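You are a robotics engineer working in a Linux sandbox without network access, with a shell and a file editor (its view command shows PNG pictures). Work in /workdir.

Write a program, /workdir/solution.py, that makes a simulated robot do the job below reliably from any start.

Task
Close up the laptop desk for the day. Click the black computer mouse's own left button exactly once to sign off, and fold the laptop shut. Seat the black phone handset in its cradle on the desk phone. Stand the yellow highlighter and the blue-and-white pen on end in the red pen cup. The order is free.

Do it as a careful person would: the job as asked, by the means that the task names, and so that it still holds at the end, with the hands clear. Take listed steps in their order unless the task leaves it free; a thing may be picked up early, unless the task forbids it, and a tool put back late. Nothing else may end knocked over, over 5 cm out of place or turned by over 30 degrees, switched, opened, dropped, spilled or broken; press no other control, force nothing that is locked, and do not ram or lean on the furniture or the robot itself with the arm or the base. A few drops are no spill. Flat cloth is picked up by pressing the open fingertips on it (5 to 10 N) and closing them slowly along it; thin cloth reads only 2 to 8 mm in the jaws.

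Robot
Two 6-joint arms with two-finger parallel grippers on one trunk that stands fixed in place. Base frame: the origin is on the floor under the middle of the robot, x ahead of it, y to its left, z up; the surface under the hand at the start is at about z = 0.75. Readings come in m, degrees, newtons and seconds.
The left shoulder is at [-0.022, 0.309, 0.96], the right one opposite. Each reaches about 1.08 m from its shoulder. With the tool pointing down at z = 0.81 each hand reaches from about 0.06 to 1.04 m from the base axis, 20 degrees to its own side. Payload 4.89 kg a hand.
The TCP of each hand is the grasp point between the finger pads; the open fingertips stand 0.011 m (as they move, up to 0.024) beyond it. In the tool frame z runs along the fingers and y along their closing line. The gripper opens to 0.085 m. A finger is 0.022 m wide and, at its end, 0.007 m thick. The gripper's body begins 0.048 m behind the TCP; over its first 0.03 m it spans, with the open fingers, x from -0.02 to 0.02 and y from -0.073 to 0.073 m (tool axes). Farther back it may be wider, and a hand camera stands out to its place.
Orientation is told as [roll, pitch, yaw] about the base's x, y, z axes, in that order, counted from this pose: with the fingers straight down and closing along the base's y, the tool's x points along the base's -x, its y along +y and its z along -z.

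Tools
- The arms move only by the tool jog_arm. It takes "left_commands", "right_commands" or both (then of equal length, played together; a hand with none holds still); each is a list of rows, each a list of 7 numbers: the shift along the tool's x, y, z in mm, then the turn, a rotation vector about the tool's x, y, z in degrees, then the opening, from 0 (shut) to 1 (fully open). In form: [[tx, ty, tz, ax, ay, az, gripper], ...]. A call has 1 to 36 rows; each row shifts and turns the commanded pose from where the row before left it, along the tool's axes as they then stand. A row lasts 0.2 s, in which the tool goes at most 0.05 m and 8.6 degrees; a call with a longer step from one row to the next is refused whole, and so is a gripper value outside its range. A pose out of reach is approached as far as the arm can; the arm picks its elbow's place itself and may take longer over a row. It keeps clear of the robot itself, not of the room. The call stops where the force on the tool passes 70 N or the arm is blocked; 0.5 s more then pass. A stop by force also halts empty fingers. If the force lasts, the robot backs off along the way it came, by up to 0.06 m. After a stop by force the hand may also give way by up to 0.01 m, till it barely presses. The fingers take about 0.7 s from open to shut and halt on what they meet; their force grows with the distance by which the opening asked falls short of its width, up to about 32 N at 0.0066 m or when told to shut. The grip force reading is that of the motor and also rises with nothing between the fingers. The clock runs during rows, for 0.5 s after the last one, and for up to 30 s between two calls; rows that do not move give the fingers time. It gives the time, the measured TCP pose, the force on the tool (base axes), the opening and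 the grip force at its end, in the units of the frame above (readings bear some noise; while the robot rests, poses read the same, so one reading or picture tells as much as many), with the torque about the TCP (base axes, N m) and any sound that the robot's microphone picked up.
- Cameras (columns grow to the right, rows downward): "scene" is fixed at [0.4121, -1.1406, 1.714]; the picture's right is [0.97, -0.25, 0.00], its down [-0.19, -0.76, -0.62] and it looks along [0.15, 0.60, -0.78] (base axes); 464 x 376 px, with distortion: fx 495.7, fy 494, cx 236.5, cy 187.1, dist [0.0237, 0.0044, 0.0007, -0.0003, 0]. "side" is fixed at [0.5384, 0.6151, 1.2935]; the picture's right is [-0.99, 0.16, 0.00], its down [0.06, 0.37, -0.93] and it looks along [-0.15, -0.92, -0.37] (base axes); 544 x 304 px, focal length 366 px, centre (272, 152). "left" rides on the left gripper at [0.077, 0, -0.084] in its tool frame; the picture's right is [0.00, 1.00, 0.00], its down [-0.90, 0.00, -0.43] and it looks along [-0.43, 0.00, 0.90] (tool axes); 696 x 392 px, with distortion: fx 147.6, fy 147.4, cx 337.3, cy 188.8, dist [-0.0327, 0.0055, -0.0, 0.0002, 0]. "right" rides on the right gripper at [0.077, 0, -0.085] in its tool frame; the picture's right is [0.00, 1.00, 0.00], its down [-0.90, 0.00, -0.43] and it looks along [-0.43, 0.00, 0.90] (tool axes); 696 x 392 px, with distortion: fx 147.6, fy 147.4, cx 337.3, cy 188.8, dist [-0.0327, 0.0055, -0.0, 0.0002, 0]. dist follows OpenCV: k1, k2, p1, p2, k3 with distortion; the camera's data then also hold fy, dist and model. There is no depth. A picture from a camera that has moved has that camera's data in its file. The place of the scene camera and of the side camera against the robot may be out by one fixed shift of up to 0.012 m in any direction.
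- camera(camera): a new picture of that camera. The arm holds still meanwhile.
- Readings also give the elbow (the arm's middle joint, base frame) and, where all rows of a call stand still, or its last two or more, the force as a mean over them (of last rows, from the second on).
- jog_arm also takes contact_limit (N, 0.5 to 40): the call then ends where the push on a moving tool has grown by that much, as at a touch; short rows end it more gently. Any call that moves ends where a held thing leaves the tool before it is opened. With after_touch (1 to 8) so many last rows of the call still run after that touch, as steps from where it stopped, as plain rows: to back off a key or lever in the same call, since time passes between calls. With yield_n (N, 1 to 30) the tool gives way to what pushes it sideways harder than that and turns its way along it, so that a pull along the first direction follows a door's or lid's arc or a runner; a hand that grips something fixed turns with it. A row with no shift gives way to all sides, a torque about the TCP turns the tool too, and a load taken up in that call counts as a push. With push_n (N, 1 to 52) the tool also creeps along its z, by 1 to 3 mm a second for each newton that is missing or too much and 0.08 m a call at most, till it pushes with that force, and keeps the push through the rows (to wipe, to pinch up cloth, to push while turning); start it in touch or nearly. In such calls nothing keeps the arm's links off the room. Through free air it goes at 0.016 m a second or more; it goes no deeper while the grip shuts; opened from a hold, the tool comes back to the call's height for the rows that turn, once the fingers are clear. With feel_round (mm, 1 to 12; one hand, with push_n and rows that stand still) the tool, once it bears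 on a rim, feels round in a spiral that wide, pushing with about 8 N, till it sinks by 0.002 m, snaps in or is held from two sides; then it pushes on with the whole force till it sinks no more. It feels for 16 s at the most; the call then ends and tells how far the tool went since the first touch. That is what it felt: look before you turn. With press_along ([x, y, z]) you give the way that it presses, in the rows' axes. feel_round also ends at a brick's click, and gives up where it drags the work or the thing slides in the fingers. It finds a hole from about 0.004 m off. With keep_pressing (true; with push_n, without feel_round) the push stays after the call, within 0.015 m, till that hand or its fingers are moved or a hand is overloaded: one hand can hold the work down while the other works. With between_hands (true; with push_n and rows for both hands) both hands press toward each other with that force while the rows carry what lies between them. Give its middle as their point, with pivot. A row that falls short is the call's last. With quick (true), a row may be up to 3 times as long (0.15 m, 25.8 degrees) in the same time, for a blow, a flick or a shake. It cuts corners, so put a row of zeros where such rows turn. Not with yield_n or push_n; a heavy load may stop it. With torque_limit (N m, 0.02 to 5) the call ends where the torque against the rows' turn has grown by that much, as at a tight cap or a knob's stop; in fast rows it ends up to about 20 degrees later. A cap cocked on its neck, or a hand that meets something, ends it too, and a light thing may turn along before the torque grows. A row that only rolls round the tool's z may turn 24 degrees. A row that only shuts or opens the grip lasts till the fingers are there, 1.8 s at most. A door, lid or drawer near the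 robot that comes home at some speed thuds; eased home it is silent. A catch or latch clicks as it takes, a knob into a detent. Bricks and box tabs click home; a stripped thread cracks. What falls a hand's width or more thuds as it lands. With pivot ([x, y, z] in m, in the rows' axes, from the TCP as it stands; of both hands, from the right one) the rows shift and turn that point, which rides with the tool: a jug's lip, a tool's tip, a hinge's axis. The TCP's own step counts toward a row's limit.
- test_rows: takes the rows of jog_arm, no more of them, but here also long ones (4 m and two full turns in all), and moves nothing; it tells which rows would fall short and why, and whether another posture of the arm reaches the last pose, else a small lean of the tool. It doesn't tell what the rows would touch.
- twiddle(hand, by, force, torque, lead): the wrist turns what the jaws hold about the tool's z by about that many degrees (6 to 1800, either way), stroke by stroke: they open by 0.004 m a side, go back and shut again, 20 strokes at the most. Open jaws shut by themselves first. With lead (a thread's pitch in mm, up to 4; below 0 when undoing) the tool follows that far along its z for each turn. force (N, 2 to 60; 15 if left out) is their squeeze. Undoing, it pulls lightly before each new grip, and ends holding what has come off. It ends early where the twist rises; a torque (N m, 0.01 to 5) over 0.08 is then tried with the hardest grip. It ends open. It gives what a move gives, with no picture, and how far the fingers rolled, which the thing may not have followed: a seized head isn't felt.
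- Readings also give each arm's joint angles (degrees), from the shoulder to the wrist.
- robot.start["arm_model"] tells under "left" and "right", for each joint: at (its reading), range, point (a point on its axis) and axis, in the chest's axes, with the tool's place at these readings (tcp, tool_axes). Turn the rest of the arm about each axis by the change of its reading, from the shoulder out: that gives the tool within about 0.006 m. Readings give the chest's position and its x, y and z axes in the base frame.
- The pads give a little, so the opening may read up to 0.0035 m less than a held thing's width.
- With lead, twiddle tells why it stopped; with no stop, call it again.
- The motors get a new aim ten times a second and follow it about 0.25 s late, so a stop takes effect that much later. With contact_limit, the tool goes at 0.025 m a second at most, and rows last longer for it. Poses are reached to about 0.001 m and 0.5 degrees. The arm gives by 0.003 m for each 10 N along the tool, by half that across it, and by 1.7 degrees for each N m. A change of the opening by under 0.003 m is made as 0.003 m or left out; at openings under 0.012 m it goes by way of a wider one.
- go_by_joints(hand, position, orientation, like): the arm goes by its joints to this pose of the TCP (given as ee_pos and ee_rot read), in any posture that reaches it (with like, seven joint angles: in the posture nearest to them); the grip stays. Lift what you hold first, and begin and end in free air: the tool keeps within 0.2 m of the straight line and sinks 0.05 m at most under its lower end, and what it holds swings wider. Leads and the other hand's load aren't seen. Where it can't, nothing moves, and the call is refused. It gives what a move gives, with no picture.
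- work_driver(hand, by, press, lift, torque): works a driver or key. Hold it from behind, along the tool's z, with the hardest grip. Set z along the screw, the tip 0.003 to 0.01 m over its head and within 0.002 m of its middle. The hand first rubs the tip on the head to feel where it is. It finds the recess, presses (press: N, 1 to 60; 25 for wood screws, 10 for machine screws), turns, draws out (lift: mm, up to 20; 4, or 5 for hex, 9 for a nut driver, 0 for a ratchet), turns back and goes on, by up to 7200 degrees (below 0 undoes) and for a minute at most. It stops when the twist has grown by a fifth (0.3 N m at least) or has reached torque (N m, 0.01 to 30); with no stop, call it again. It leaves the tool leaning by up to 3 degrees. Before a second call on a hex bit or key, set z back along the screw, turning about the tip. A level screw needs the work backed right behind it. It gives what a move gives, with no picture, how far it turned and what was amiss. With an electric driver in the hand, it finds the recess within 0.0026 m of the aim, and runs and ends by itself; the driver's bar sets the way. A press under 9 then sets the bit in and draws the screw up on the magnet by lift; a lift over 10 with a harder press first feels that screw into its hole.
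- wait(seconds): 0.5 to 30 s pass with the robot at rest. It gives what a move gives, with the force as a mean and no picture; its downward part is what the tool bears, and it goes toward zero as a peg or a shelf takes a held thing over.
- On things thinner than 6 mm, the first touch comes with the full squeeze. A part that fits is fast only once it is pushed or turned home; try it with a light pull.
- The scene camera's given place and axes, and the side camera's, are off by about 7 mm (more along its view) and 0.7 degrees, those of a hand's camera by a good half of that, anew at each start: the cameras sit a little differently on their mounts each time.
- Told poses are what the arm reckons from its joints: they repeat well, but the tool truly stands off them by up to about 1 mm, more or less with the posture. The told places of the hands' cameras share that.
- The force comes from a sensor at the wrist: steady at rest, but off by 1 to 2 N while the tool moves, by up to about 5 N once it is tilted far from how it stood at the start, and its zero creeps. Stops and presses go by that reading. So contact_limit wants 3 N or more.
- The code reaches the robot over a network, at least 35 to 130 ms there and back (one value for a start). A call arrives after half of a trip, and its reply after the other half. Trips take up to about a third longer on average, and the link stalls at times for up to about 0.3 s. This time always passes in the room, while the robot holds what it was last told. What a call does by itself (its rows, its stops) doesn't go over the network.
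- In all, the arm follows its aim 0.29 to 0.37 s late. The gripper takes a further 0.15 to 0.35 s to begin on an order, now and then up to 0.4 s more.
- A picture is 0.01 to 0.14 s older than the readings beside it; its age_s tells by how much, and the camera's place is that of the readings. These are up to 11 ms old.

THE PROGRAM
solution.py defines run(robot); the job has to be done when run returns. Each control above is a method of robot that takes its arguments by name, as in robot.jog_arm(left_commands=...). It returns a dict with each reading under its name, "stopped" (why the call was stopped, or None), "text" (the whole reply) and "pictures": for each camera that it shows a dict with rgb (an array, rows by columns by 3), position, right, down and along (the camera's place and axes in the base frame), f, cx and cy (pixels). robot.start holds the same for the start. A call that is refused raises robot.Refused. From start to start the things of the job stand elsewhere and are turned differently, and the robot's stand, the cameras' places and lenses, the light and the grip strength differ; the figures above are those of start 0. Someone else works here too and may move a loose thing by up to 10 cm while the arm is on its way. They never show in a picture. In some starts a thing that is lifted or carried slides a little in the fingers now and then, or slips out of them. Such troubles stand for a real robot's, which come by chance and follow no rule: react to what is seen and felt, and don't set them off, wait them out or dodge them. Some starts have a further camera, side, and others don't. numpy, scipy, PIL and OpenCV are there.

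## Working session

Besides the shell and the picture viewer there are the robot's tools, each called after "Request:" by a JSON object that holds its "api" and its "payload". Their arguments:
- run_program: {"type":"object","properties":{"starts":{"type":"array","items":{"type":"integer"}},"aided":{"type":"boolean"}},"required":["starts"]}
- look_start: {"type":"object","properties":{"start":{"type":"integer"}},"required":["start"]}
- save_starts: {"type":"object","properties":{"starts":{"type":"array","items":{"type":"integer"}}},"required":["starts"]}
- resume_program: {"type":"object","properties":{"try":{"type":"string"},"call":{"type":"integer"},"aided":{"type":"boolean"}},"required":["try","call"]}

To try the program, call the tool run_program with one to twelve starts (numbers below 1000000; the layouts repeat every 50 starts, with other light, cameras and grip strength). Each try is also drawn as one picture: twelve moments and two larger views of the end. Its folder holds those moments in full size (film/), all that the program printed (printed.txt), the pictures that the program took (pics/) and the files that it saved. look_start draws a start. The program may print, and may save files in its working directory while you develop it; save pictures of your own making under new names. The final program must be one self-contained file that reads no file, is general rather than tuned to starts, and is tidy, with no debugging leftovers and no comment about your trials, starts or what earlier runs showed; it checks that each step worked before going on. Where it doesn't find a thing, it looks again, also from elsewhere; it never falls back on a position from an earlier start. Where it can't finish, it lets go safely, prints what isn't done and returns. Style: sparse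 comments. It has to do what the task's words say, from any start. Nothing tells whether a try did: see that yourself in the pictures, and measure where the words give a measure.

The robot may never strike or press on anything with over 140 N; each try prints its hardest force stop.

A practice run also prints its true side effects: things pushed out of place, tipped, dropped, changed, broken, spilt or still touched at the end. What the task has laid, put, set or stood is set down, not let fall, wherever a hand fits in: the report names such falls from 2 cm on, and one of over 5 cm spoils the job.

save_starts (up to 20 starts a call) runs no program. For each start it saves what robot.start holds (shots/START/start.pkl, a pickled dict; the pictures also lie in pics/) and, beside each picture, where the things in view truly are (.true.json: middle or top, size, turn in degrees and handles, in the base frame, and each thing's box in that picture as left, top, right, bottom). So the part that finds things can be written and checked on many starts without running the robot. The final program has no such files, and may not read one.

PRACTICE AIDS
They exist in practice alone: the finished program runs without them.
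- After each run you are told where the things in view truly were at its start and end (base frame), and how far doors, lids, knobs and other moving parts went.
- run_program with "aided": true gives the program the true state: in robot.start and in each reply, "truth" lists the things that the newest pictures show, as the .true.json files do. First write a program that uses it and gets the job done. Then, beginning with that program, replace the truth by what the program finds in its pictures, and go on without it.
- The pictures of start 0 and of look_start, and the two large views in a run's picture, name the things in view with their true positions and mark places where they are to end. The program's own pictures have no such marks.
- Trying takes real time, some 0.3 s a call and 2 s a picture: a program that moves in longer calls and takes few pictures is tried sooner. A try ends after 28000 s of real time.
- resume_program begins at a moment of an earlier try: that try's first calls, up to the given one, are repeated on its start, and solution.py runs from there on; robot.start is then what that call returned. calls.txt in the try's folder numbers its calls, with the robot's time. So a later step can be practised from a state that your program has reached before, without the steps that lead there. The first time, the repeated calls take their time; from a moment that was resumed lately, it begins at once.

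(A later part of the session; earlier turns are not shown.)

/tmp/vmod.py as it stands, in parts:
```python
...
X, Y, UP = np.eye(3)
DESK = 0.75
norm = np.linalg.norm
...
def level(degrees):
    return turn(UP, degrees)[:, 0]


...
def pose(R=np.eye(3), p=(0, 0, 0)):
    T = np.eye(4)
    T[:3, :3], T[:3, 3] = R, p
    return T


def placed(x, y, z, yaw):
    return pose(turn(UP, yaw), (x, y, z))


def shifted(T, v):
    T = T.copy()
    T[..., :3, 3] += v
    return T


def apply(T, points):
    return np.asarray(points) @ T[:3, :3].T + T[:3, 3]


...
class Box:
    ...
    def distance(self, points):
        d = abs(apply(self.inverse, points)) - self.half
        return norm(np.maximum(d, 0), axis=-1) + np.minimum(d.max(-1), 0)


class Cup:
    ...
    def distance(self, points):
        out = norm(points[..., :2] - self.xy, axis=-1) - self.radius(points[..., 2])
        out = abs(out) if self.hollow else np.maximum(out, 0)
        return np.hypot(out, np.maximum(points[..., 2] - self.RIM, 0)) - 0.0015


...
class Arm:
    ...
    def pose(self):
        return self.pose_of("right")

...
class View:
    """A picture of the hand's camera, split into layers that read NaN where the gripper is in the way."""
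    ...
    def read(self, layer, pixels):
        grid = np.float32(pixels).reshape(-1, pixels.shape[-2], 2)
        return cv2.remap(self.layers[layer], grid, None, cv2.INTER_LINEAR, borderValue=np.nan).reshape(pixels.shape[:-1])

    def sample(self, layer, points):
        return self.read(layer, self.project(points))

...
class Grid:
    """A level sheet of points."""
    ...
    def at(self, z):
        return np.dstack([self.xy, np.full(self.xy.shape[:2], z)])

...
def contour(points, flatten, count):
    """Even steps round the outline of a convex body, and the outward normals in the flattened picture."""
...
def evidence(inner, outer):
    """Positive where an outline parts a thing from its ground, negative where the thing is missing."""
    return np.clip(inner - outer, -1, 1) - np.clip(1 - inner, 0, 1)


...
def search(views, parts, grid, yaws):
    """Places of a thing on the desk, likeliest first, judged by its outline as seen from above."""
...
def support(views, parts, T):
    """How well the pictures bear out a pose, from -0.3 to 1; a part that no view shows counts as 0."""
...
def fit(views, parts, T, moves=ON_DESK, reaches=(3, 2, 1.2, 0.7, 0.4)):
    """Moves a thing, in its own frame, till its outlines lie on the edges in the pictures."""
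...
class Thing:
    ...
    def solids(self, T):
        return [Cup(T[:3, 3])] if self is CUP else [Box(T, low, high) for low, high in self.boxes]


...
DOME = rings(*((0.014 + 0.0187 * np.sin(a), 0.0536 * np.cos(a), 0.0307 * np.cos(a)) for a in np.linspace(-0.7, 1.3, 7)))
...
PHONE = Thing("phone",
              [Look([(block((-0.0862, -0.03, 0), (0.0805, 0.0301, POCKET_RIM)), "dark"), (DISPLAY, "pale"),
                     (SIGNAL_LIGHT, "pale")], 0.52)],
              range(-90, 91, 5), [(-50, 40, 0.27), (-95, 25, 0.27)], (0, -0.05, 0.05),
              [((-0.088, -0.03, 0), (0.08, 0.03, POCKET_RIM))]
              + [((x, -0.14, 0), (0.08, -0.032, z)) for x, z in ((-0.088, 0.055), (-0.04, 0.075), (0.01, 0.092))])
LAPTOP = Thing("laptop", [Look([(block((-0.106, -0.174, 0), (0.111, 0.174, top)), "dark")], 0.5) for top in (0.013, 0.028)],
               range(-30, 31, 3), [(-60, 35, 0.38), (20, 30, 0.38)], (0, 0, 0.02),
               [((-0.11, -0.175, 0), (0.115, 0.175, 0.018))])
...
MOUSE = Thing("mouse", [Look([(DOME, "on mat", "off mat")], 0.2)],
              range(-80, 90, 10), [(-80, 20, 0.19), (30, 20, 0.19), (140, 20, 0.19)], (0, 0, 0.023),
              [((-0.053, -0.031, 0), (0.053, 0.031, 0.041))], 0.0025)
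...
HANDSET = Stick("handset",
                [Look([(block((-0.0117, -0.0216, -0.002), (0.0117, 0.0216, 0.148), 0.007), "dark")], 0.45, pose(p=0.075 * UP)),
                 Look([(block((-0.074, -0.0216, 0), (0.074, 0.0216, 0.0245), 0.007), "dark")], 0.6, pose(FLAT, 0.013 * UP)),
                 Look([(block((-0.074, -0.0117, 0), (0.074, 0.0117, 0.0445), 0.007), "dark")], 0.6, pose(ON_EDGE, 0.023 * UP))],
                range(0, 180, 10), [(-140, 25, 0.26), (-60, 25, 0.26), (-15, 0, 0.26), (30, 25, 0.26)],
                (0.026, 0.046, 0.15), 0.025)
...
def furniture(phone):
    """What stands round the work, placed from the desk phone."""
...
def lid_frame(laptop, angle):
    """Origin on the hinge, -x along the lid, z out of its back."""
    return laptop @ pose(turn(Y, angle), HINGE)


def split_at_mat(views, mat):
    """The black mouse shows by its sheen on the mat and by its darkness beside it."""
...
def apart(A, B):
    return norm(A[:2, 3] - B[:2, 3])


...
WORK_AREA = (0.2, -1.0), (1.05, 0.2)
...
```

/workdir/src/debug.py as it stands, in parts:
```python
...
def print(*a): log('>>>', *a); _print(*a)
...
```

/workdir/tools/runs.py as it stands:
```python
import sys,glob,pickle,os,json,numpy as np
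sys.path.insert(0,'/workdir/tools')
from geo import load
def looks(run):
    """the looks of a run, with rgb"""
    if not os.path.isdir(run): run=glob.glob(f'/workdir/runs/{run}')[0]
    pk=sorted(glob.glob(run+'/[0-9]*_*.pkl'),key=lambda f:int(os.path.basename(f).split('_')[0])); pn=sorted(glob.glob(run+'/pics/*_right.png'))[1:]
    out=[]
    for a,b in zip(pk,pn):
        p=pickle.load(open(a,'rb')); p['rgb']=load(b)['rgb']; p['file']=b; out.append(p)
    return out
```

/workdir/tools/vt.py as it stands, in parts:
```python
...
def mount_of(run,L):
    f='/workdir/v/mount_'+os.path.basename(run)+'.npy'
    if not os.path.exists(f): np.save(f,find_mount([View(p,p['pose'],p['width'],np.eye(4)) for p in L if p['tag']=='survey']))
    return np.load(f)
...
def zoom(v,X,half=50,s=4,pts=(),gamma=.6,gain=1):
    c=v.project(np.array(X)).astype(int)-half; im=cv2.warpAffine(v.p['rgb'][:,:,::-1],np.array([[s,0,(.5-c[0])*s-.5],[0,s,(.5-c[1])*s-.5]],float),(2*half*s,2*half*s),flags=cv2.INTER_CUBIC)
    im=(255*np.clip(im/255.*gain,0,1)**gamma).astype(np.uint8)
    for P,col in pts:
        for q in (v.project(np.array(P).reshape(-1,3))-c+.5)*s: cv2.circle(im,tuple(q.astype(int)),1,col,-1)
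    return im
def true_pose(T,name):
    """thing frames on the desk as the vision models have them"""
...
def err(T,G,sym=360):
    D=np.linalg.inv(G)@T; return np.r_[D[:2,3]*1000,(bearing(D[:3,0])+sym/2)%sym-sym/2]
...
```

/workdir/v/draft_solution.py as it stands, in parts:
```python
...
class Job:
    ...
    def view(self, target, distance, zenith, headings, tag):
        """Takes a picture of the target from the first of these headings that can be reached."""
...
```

View /workdir/v/a.png

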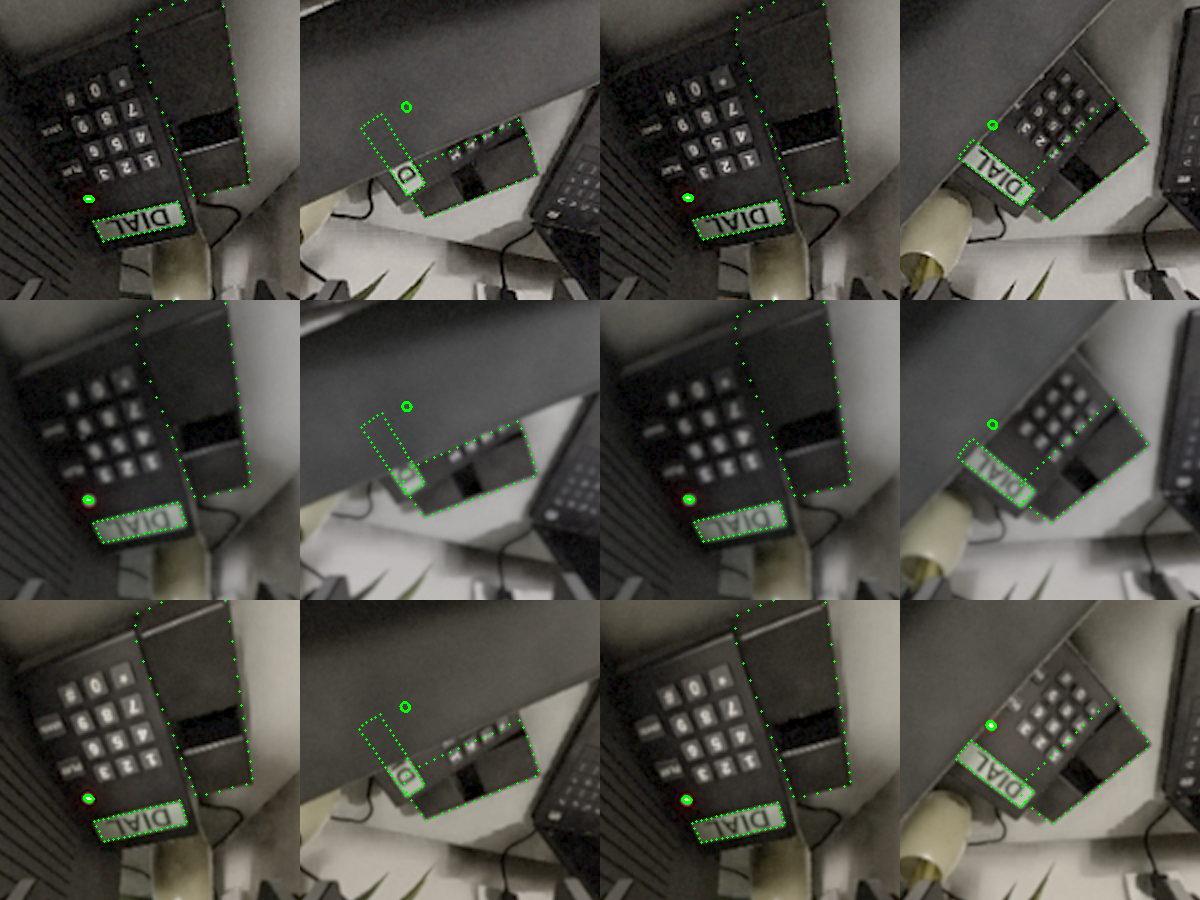

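```bash
cd /workdir && cat > exp/misc1.py <<'E'
import sys; sys.path[:0]=['/workdir/tools']
from vt import *
def V(p): v=View(p,p['pose'],p['width'],p['mount']); v.p=p; return v
tiles=[];row=[]
for run in ['015_start36','015_start0','015_start4']:
    for p in [p for p in looks(run) if 'in_cradle' in p['tag']]:
        v=V(p); t=p['truth']['phone handset']; T=placed(*t['centre'][:2],.762,t['yaw']+90); parts=HANDSET.looks[0].parts; T2=fit([v],parts,T)
        row.append(zoom(v,apply(T,(0,0,.07)),half=75,s=2,pts=[(contour(apply(T2,P),v.project,40)[0],(0,255,0)) for P,_ in parts]))
        print(run,support([v],parts,T2),apart(T,T2),(v.origin-T[:3,3])*100)
tiles.append(np.hstack(row))
L=looks('015_start4')[:7]; M=looks('015_start4')[8]['mount']; row=[]
for p in L:
    p['mount']=M; v=V(p); t=p['truth']['phone handset']; T=placed(*t['centre'][:2],.75,t['yaw']+90); parts=HANDSET.looks[0].parts
    row.append(zoom(v,apply(T,(0,0,.07)),half=75,s=2,pts=[(contour(apply(T,P),v.project,40)[0],(0,255,0)) for P,_ in parts])); print(support([v],parts,T))
L=looks('015_start0'); 
p=[p for p in L if p['tag']=='confirm mouse'][0]; v=V(p); T=true_pose(p['truth'],'mouse'); split_at_mat([v],placed(*p['truth']['mouse mat']['centre'][:2],DESK,10)); T2=fit([v],MOUSE.looks[0].parts,T); print('mouse',support([v],MOUSE.looks[0].parts,T2),apart(T,T2))
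row.append(zoom(v,T[:3,3],half=75,s=2,pts=[(contour(apply(T2,DOME),v.project,40)[0],(0,255,0))]))
tiles+=[np.hstack(row[:4]),np.hstack(row[4:])]
cv2.imwrite('v/a.png',np.vstack(tiles))
E
python exp/misc1.py
```

```text
015_start36 0.5322137 0.0016915586159885047 [-16.1  14.1  25. ]
015_start36 0.49939966 0.0016499428176053115 [-16.   14.1  25. ]
015_start0 0.5075201 0.0020399360147348804 [-15.7  13.9  25.6]
015_start4 0.62361395 0.002993021142388799 [-15.9  13.5  25.8]
0.6967321
0.4856367
0.43889517
0.22202964
0.9035991
0.8981162
0.8675461
mouse 0.3293002 0.0002841707975349654
```

View /workdir/v/a.png

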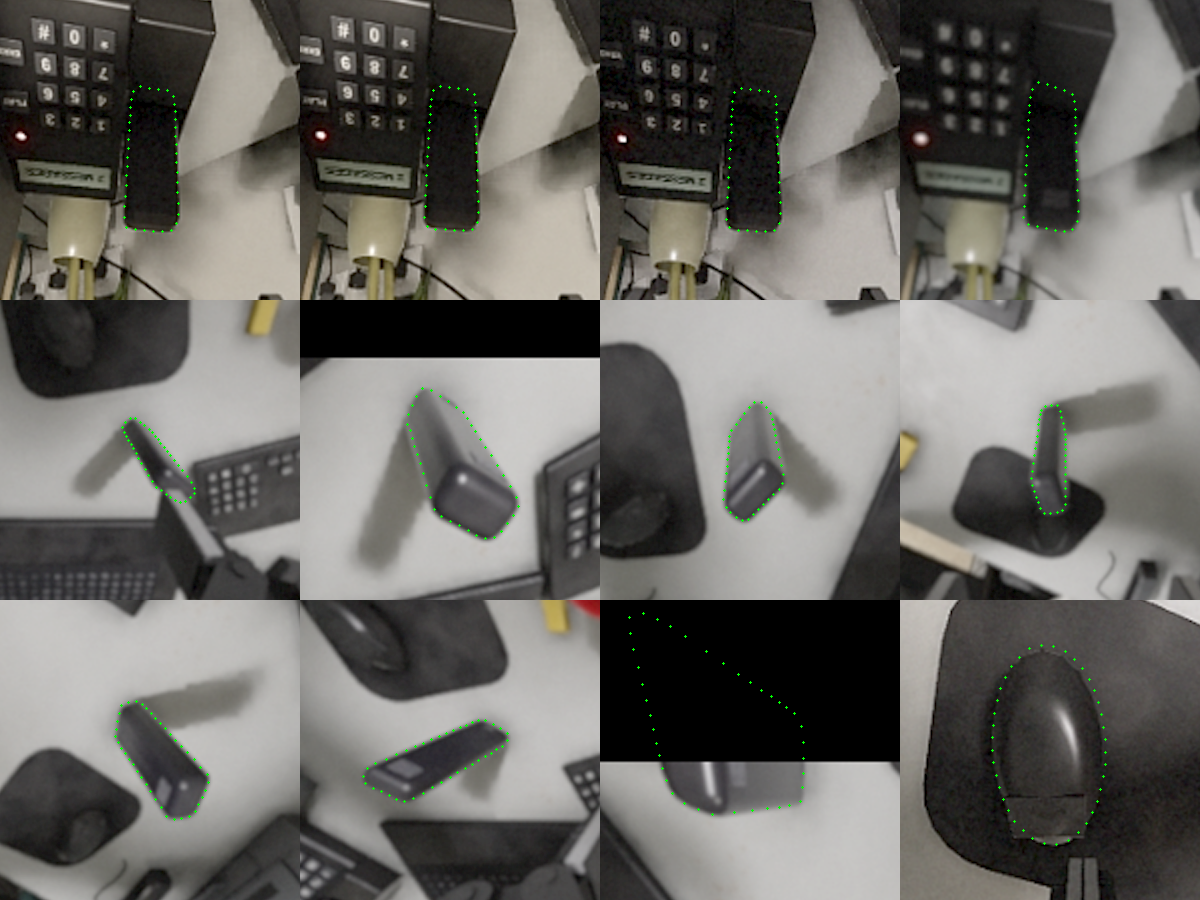

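```bash
cd /workdir && sed -n 30,60p tools/vt.py && cat > exp/rank.py <<'E'
import sys; sys.path[:0]=['/workdir/tools']
from vt import *
warnings.simplefilter('ignore')
runs=sorted(glob.glob('/workdir/runs/00[89]_*')+glob.glob('/workdir/runs/01[015]_*'))
orig=vmod.top_view
def make(kind):
    def tv(views,layer,grid,low,high):
        if layer!='dark' or kind=='min': return orig(views,layer,grid,low,high)
        levels=[grid.at(DESK+z) for z in np.linspace(low,high,3+int((high-low)/.04))[1:-1]]
        values=np.array([view.sample(layer,points) for view,points in product(views,levels)])
        if kind=='mean': return np.float32(np.nanmean(np.clip(values,-1,1),0))
        if kind=='mean1.5': return np.float32(np.nanmean(np.clip(values,-1,1),0))*2-.7
        if kind=='bright': return np.fmin.reduce(values)+.7
        if kind=='soft': return np.float32(-np.log(np.nanmean(np.exp(-2*np.clip(values,-1,1.5)),0))/2)
    return tv
kinds=['min','mean','mean1.5','bright','soft']; print(kinds)
for run in runs:
    L=looks(run); M=mount_of(run,L) if '/00' in run else L[8]['mount']
    P=[p for p in L if p['tag'] in('survey','tour')][:7]; vs=[View(p,p['pose'],p['width'],M) for p in P]
    out=[]
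    for th,name in((HANDSET,'phone handset'),):
        c=np.array(P[-1]['truth'][name]['centre'])
        for k in kinds:
            vmod.top_view=make(k)
            r=[i for i,T in enumerate(islice(search(vs,th.looks[0].parts,Grid(*WORK_AREA,.004),th.yaws),400)) if norm(T[:2,3]-c[:2])<.012]
            out.append(r[0] if r else None)
    print(run[-12:],out,flush=True)
E
OMP_NUM_THREADS=1 python exp/rank.py
```

```text
    if name=='mouse': t=T['computer mouse']; return placed(*t['centre'][:2],DESK,t['yaw']+90)
    if name=='mat': t=T['mouse mat']; return placed(*t['centre'][:2],DESK,t['yaw']+90)
    if name=='laptop': t=T['laptop lid']; return placed(t['pivot'][0]-.109,t['centre'][1],DESK,0)
    if name=='phone': t=T['phone cradle']; return placed(*t['top'][:2],DESK,t['yaw']+90)
    if name=='handset': t=T['phone handset']; return placed(*t['centre'][:2],DESK,t['yaw']+90)
    if name=='highlighter': t=T[name]; return placed(*(np.array(t['centre'])-.004*level(t['yaw']+180))[:2],DESK,t['yaw']+180)
    if name=='pen': t=T[name]; return placed(*t['centre'][:2],DESK,t['yaw']-90)
def err(T,G,sym=360):
    D=np.linalg.inv(G)@T; return np.r_[D[:2,3]*1000,(bearing(D[:3,0])+sym/2)%sym-sym/2]
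def overlay(v,parts,T,half=50,s=4,**k):
    pts=[(contour(apply(T,p),v.project,60)[0],(0,255,0)) for p,_ in parts]
    return zoom(v,apply(T,np.vstack([p for p,_ in parts]).mean(0)),half,s,pts,**k)
['min', 'mean', 'mean1.5', 'bright', 'soft']
s/008_start0 [2, 101, None, 2, 0]
s/008_start1 [1, 15, 39, 2, 0]
s/008_start2 [0, 0, 0, 0, 0]
/009_start11 [10, 7, 3, 13, 0]
/009_start12 [49, None, None, None, None]
/009_start13 [0, 2, 0, 0, 0]
s/009_start3 [0, 0, 0, 0, 0]
s/009_start4 [49, 0, 0, 2, 0]
s/009_start5 [2, 53, 89, 2, 32]
s/009_start6 [0, 12, 9, 0, 6]
s/009_start7 [2, None, None, 3, None]
s/009_start8 [6, 5, 4, 2, 0]
s/009_start9 [0, 0, 0, 0, 0]
s/010_start0 [0, 48, 77, 0, 0]
s/010_start4 [52, 0, 0, 1, 0]
s/010_start6 [1, 12, 9, 1, 1]
s/010_start8 [1, 5, 6, 0, 0]
/011_start16 [1, None, None, 1, None]
/011_start36 [9, None, None, 15, None]
s/011_start4 [52, 0, 0, 2, 0]
s/015_start0 [0, 52, 46, 0, 0]
/015_start36 [6, None, None, 9, None]
s/015_start4 [49, 0, 0, 1, 0]
s/015_start8 [1, 3, 4, 0, 0]
```

```bash
cd /workdir && cat > exp/rank.py <<'E'
import sys; sys.path[:0]=['/workdir/tools']
from vt import *
warnings.simplefilter('ignore')
runs=sorted(glob.glob('/workdir/runs/00[89]_*')+glob.glob('/workdir/runs/01[015]_*'))
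orig=vmod.top_view
def make(kind):
    def tv(views,layer,grid,low,high):
        if layer!='dark' or kind=='min': return orig(views,layer,grid,low,high)
        levels=[grid.at(DESK+z) for z in np.linspace(low,high,3+int((high-low)/.04))[1:-1]]
        values=np.array([view.sample(layer,points) for view,points in product(views,levels)])
        if kind=='bright': return np.fmin.reduce(values)+.7
        if kind=='b.4': return np.fmin.reduce(values)+.4
        if kind=='second': return np.sort(values,0)[1]
        if kind=='soft': return np.float32(-np.log(np.nanmean(np.exp(-2*np.clip(values,-1,1.5)),0))/2)
        if kind=='soft4': return np.float32(-np.log(np.nanmean(np.exp(-4*np.clip(values,-1,1.5)),0))/4)
    return tv
kinds=['min','b.4','bright','second','soft','soft4']; print(kinds)
for run in runs:
    L=looks(run); M=mount_of(run,L) if '/00' in run else L[8]['mount']
    P=[p for p in L if p['tag'] in('survey','tour')][:7]; vs=[View(p,p['pose'],p['width'],M) for p in P]; TT=P[-1]['truth']
    ph=true_pose(TT,'phone'); obs=furniture(ph)+PHONE.solids(ph); lp=true_pose(TT,'laptop'); obs+=LAPTOP.solids(lp)+[Box(lid_frame(lp,75),(-0.22, -0.175, -0.006), (0, 0.175, 0.006)),Box(pose(), (-0.3, -0.65, 0), (0.2, 0.65, 0.8))]
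    out=[]
    for th,name in((HANDSET,'phone handset'),):
        c=np.array(TT[name]['centre'])
        for k in kinds:
            vmod.top_view=make(k)
            gen=(T for T in search(vs,th.looks[0].parts,Grid(*WORK_AREA,.004),th.yaws) if min(s.distance(T[:3,3]+.075*UP) for s in obs)>0)
            r=[i for i,T in enumerate(islice(gen,200)) if norm(T[:2,3]-c[:2])<.012]
            out.append(r[0] if r else None)
    print(run[-12:],out,c[:2]*100,np.array([support([v],HANDSET.looks[0].parts,true_pose(TT,'handset')) for v in vs])*10,flush=True)
E
OMP_NUM_THREADS=1 python exp/rank.py
```

```text
['min', 'b.4', 'bright', 'second', 'soft', 'soft4']
s/008_start0 [2, 2, 2, 14, 0, 0] [ 58.5 -68.1] [9.  6.9 8.5 8.4 6.6 0. ]
s/008_start1 [1, 2, 2, 2, 0, 0] [ 64.  -67.1] [5.4 7.2 5.9 7.6 4.3 0. ]
s/008_start2 [0, 0, 0, 0, 0, 0] [ 58.7 -50.5] [3.6 5.2 7.1 6.6 7.9 0. ]
/009_start11 [8, 9, 11, 8, 0, 1] [ 53.5 -63.6] [8.9 9.7 7.9 9.1 8.6 0. ]
/009_start12 [45, None, None, None, None, None] [ 57.7 -74.8] [7.9 5.3 7.9 8.5 6.4 0. ]
/009_start13 [0, 0, 0, 0, 0, 0] [ 58.4 -54. ] [4.7 2.3 8.6 6.  6.5 0. ]
s/009_start3 [0, 0, 0, 0, 0, 0] [ 51.8 -59.9] [8.3 9.4 6.6 6.  7.9 0. ]
s/009_start4 [47, 5, 2, 10, 0, 0] [ 52.6 -44.7] [7.1 4.7 4.2 9.2 8.8 8.1]
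s/009_start5 [2, 2, 2, 1, 30, 4] [ 46. -67.] [8.9 3.6 5.  5.7 6.7 0. ]
s/009_start6 [0, 0, 0, 1, 6, 1] [ 64.1 -57.8] [0.2 2.6 3.2 5.2 2.9 0. ]
s/009_start7 [2, 3, 3, 10, None, 7] [ 50.1 -73.1] [8.6 7.4 7.4 5.9 7.3 0. ]
s/009_start8 [6, 2, 2, 0, 0, 0] [ 64.5 -57. ] [1.  5.7 8.2 5.2 6.7 0. ]
s/009_start9 [0, 0, 0, 1, 0, 0] [ 55.5 -60. ] [7.5 9.1 5.2 6.5 6.3 0. ]
s/010_start0 [0, 0, 0, 1, 0, 0] [ 58.5 -68.1] [9.1 6.6 8.1 8.1 8.2 6.8 0. ]
s/010_start4 [50, 4, 1, 4, 0, 0] [ 52.6 -44.7] [6.7 5.  4.4 2.1 9.2 9.  8.5]
s/010_start6 [1, 1, 1, 1, 1, 0] [ 64.1 -57.8] [0.9 2.7 2.9 8.4 5.4 3.2 0. ]
s/010_start8 [1, 1, 0, 0, 0, 0] [ 64.5 -57. ] [1.4 5.7 8.2 9.6 6.2 7.  0. ]
/011_start16 [1, 1, 1, 2, None, 47] [ 62. -69.] [8.2 4.9 2.2 2.6 1.1 3.  0. ]
/011_start36 [9, 11, 15, 13, None, None] [ 64.9 -72.8] [7.5 7.6 8.6 8.2 8.7 7.9 0. ]
s/011_start4 [51, 4, 2, 6, 0, 0] [ 52.6 -44.7] [6.8 4.9 4.4 2.4 9.1 9.  8.6]
s/015_start0 [0, 0, 0, 1, 0, 0] [ 58.5 -68.1] [9.1 6.9 8.3 7.4 8.5 6.9 0. ]
/015_start36 [6, 7, 9, 14, None, None] [ 64.9 -72.8] [7.5 7.5 8.9 7.1 8.6 7.8 0. ]
s/015_start4 [48, 1, 1, 6, 0, 0] [ 52.6 -44.7] [7.  4.9 4.4 2.2 9.  9.  8.7]
s/015_start8 [1, 1, 0, 0, 0, 0] [ 64.5 -57. ] [1.4 5.6 8.1 9.6 6.9 6.8 0. ]
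```

```bash
cd /workdir && cat > exp/rank2.py <<'E'
import sys; sys.path[:0]=['/workdir/tools']
from vt import *
warnings.simplefilter('ignore')
runs=sorted(glob.glob('/workdir/runs/00[89]_*')+glob.glob('/workdir/runs/01[015]_*'))
def posts(views,grid,kind):
    total=0
    for view,z in product(views,(0.02,0.055,0.09,0.125)):
        middle=grid.at(DESK+z); across=np.cross(middle-view.origin,UP); across*=.032/norm(across,axis=2,keepdims=True)
        inner,left,right=(view.sample('dark',middle+s*across) for s in(0,1,-1))
        if kind=='max': e=evidence(inner,np.fmax(left,right))
        if kind=='clip': e=np.maximum(evidence(inner,np.fmax(left,right)),-.5)
        if kind=='both': e=evidence(inner,left)+evidence(inner,right)
        if kind=='mix': e=evidence(inner,np.fmax(left,right))+evidence(inner,np.fmin(left,right))*.5
        total=total+np.nan_to_num(e)
    total=cv2.GaussianBlur(total,(0,0),1)
    peaks=np.argwhere(total==maximum_filter(total,7))
    for r,c in peaks[np.argsort(-total[tuple(peaks.T)])]: yield placed(*grid.xy[r,c],DESK,0)
kinds=['max','clip','both','mix']; print(kinds)
for run in runs:
    L=looks(run); M=mount_of(run,L) if '/00' in run else L[8]['mount']
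    P=[p for p in L if p['tag'] in('survey','tour')][:7]; vs=[View(p,p['pose'],p['width'],M) for p in P]; TT=P[-1]['truth']
    out=[]; c=np.array(TT['phone handset']['centre']); t=time.time()
    for k in kinds:
        r=[(i,round(1000*norm(T[:2,3]-c[:2])),T) for i,T in enumerate(islice(posts(vs,Grid(*WORK_AREA,.004),k),200)) if norm(T[:2,3]-c[:2])<.015]
        out.append(r[0][:2] if r else None)
    t=time.time()-t
    parts=HANDSET.looks[0].parts; T=fit(vs,parts,r[0][2],reaches=(4,2)); s=support(vs,parts,T); T=fit(vs,parts,T)
    print(run[-12:],out,'%.1f'%t,'%.2f %.2f'%(s,support(vs,parts,T)),err(T,true_pose(TT,'handset'),180),flush=True)
E
OMP_NUM_THREADS=1 python exp/rank2.py
```

```text
['max', 'clip', 'both', 'mix']
s/008_start0 [(0, 5), (0, 5), (0, 5), (0, 5)] 1.8 0.56 0.61 [ 8.4  4.2 71.4]
s/008_start1 [(0, 4), (0, 4), (0, 12), (0, 1)] 1.9 0.64 0.66 [-2.6  4.   5.1]
s/008_start2 [(0, 4), (0, 3), (0, 4), (0, 4)] 1.9 0.33 0.34 [ 9.2  0.8 55.2]
/009_start11 [(0, 4), (0, 4), (0, 4), (0, 4)] 1.9 0.84 0.92 [ 1.2 -0.4  4. ]
/009_start12 [(1, 8), (1, 8), None, (1, 6)] 1.9 0.71 0.72 [ 0.8  1.  37.2]
/009_start13 [(0, 4), (0, 4), (0, 4), (0, 4)] 1.8 0.31 0.30 [10.   7.2 70.7]
s/009_start3 [(0, 2), (0, 2), (0, 2), (0, 2)] 2.1 0.49 0.81 [-0.3  1.4 -1.2]
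s/009_start4 [(0, 10), (0, 7), (0, 6), (0, 10)] 2.6 0.74 0.72 [ 0.1 -0.4  0.5]Traceback (most recent call last):
  File "/workdir/exp/rank2.py", line 27, in <module>
    parts=HANDSET.looks[0].parts; T=fit(vs,parts,r[0][2],reaches=(4,2)); s=support(vs,parts,T); T=fit(vs,parts,T)
                                                 ~^^^
IndexError: list index out of range
```

```bash
cd /workdir && python - <<'E'
s=open('exp/rank2.py').read()
s=s.replace("kinds=['max','clip','both','mix']","kinds=['mix','clip','max']")
s=s.replace("T=fit(vs,parts,r[0][2],reaches=(4,2))","T=max((r[0][2]@placed(0,0,0,a) for a in range(0,180,20)),key=lambda T:support(vs,parts,T)); T=fit(vs,parts,T,reaches=(4,2))")
open('exp/rank2.py','w').write(s)
E
OMP_NUM_THREADS=1 python exp/rank2.py
```

```text
['mix', 'clip', 'max']
s/008_start0 [(0, 5), (0, 5), (0, 5)] 1.3 0.77 0.79 [ 1.  -0.9  2. ]
s/008_start1 [(0, 1), (0, 4), (0, 4)] 1.9 0.63 0.65 [-2.8  3.6  4.8]
s/008_start2 [(0, 4), (0, 3), (0, 4)] 1.4 0.30 0.30 [-10.9   2.9 -68. ]
/009_start11 [(0, 4), (0, 4), (0, 4)] 1.4 0.91 0.91 [ 1.5 -0.2  2.6]
/009_start12 [(1, 6), (1, 8), (1, 8)] 2.2 0.71 0.75 [  2.6   1.8 -12.3]
/009_start13 [(0, 4), (0, 4), (0, 4)] 1.3 0.62 0.59 [0.5 0.9 0.8]
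s/009_start3 [(0, 2), (0, 2), (0, 2)] 1.4 0.81 0.81 [-0.2  0.9 -1. ]
s/009_start4 [(0, 10), (0, 7), (0, 10)] 1.4 0.23 0.73 [ 0.  -0.6 -0.9]Traceback (most recent call last):
  File "/workdir/exp/rank2.py", line 27, in <module>
    parts=HANDSET.looks[0].parts; T=max((r[0][2]@placed(0,0,0,a) for a in range(0,180,20)),key=lambda T:support(vs,parts,T)); T=fit(vs,parts,T,reaches=(4,2)); s=support(vs,parts,T); T=fit(vs,parts,T)
                                    ~~~^^^^^^^^^^^^^^^^^^^^^^^^^^^^^^^^^^^^^^^^^^^^^^^^^^^^^^^^^^^^^^^^^^^^^^^^^^^^^^^^^^^^^
  File "/workdir/exp/rank2.py", line 27, in <genexpr>
    parts=HANDSET.looks[0].parts; T=max((r[0][2]@placed(0,0,0,a) for a in range(0,180,20)),key=lambda T:support(vs,parts,T)); T=fit(vs,parts,T,reaches=(4,2)); s=support(vs,parts,T); T=fit(vs,parts,T)
                                         ~^^^
IndexError: list index out of range
```

```bash
cd /workdir && python - <<'E'
s=open('exp/rank2.py').read()
s=s.replace("    t=time.time()-t\n","    t=time.time()-t\n    if not r: print(run[-12:],out); continue\n").replace("for run in runs:","for run in runs[8:]:")
s=s.replace("T=max((r[0][2]@placed(0,0,0,a) for a in range(0,180,20)),key=lambda T:support(vs,parts,T)); T=fit(vs,parts,T,reaches=(4,2))","T=max((fit(vs,parts,r[0][2]@placed(0,0,0,a),reaches=(4,2)) for a in range(0,180,45)),key=lambda T:support(vs,parts,T))")
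open('exp/rank2.py','w').write(s)
E
OMP_NUM_THREADS=1 python exp/rank2.py
```

```text
['mix', 'clip', 'max']
s/009_start5 [None, None, None]
s/009_start6 [(15, 15), None, (93, 15)] 1.4 0.33 0.32 [-0.2  0.3 -1.1]
s/009_start7 [(1, 9), (1, 9), (1, 9)] 1.3 0.79 0.77 [0.3 0.1 2.7]
s/009_start8 [(0, 11), (0, 11), (0, 11)] 1.4 0.57 0.59 [1.8 0.1 2.4]
s/009_start9 [(0, 11), (0, 11), (0, 11)] 1.3 0.72 0.73 [ 0.4 -0.4  1.3]
s/010_start0 [(0, 5), (0, 5), (0, 5)] 2.2 0.80 0.80 [ 0.8 -1.3  1.1]
s/010_start4 [(0, 10), (0, 7), (0, 10)] 1.6 0.68 0.66 [ 0.5 -0.4 -0.2]
s/010_start6 [(4, 15), None, (19, 15)] 1.6 0.42 0.42 [-0.   0.6 -0.6]
s/010_start8 [(0, 5), (0, 5), (0, 5)] 1.8 0.70 0.67 [ 0.7 -0.6 -0.3]
/011_start16 [(0, 7), (0, 7), (0, 7)] 1.6 0.40 0.43 [-3.3  0.1 13.6]
/011_start36 [(1, 12), (1, 14), (1, 14)] 1.7 0.85 0.85 [ 1.3 -0.2 -0.1]
s/011_start4 [(0, 10), (0, 10), (0, 10)] 1.7 0.68 0.66 [ 0.4 -0.2 -0.3]
s/015_start0 [(0, 5), (0, 5), (0, 5)] 1.6 0.81 0.79 [ 0.9 -1.1  2. ]
/015_start36 [(1, 9), (1, 9), (1, 9)] 1.7 0.85 0.86 [0.9 0.7 0.4]
s/015_start4 [(0, 10), (0, 10), (0, 10)] 1.9 0.66 0.66 [ 0.4 -0.2 -0.8]
s/015_start8 [(0, 5), (0, 5), (0, 5)] 1.7 0.70 0.68 [ 0.2 -0.9 -0.4]
```

```bash
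cd /workdir && cat > exp/conf.py <<'E'
import sys; sys.path[:0]=['/workdir/tools']
from vt import *
warnings.simplefilter('ignore'); rng=np.random.default_rng(0)
for run in sorted(glob.glob('/workdir/runs/01[015]_*')):
    out=[]
    for p in looks(run):
        for th in (MOUSE,HANDSET):
          if p['tag']=='confirm '+th.name and p['truth'].get('phone handset',{}).get('tilt',0)<10:
            v=View(p,p['pose'],p['width'],p['mount']); T=true_pose(p['truth'],th.name); parts=th.looks[0].parts
            if th is MOUSE: split_at_mat([v],true_pose(p['truth'],'mat'))
            s=support([v],parts,fit([v],parts,T)); bad=[]
            for i in range(24):
                G=shifted(T,rng.uniform(.02,.1)*level(rng.uniform(0,360))); N=fit([v],parts,G)
                if apart(N,G)<.008: bad.append(support([v],parts,N))
            out.append('%s %.2f false %s'%(th.name,s,np.sort(bad)[::-1][:3]*100))
    print(run[-12:],out,flush=True)
E
OMP_NUM_THREADS=1 python exp/conf.py
```

```text
s/010_start0 ['handset 0.76 false [27.8 14.7 13.8]', 'mouse 0.33 false [17.2 13.6 13.2]']
s/010_start4 ['handset 0.95 false [24.1  9.1  7.6]', 'handset 0.94 false [-15.8 -17.3 -20.9]', 'handset 0.73 false [ 8.6 -8.6 -9.1]', 'handset 0.72 false [  7.6 -16.4 -25.4]', 'mouse 0.50 false [22.1 14.3 12.3]']
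s/010_start6 ['handset 0.69 false [32.4 17.5 12.4]', 'mouse 0.32 false [24.7 23.2 22.8]', 'mouse 0.28 false [27.7 26.9 18.1]']
s/010_start8 ['handset 0.85 false [ 21.6   7.5 -16.9]', 'mouse 0.58 false [22.4 21.5 17.2]']
/011_start16 ['handset 0.86 false [  5.7 -21.4 -24.6]', 'mouse 0.62 false [25.9 24.  22.7]']
/011_start36 ['handset 0.85 false [24.7 13.6 12.9]', 'mouse 0.62 false [26.9 21.3 18.2]']
s/011_start4 ['handset 0.91 false [-21.7 -28.4 -28.5]', 'mouse 0.52 false [22.8 14.5 12.9]']
s/015_start0 ['handset 0.88 false [11.2 10.6  9.8]', 'mouse 0.33 false [26.  16.1 15.4]', 'mouse 0.36 false [22.8 20.9 20.5]']
/015_start36 ['handset 0.77 false [32.  29.5 27.3]', 'handset 0.76 false [32.  31.8 31.5]', 'mouse 0.67 false [24.7 24.  20.4]']
s/015_start4 ['handset 0.82 false [ -8.6 -24.2 -29. ]', 'mouse 0.52 false [21.9 20.8 20.6]']
s/015_start8 ['handset 0.89 false [ 14.4 -16.  -29.1]', 'mouse 0.54 false [26.4 18.4 14.8]']
```

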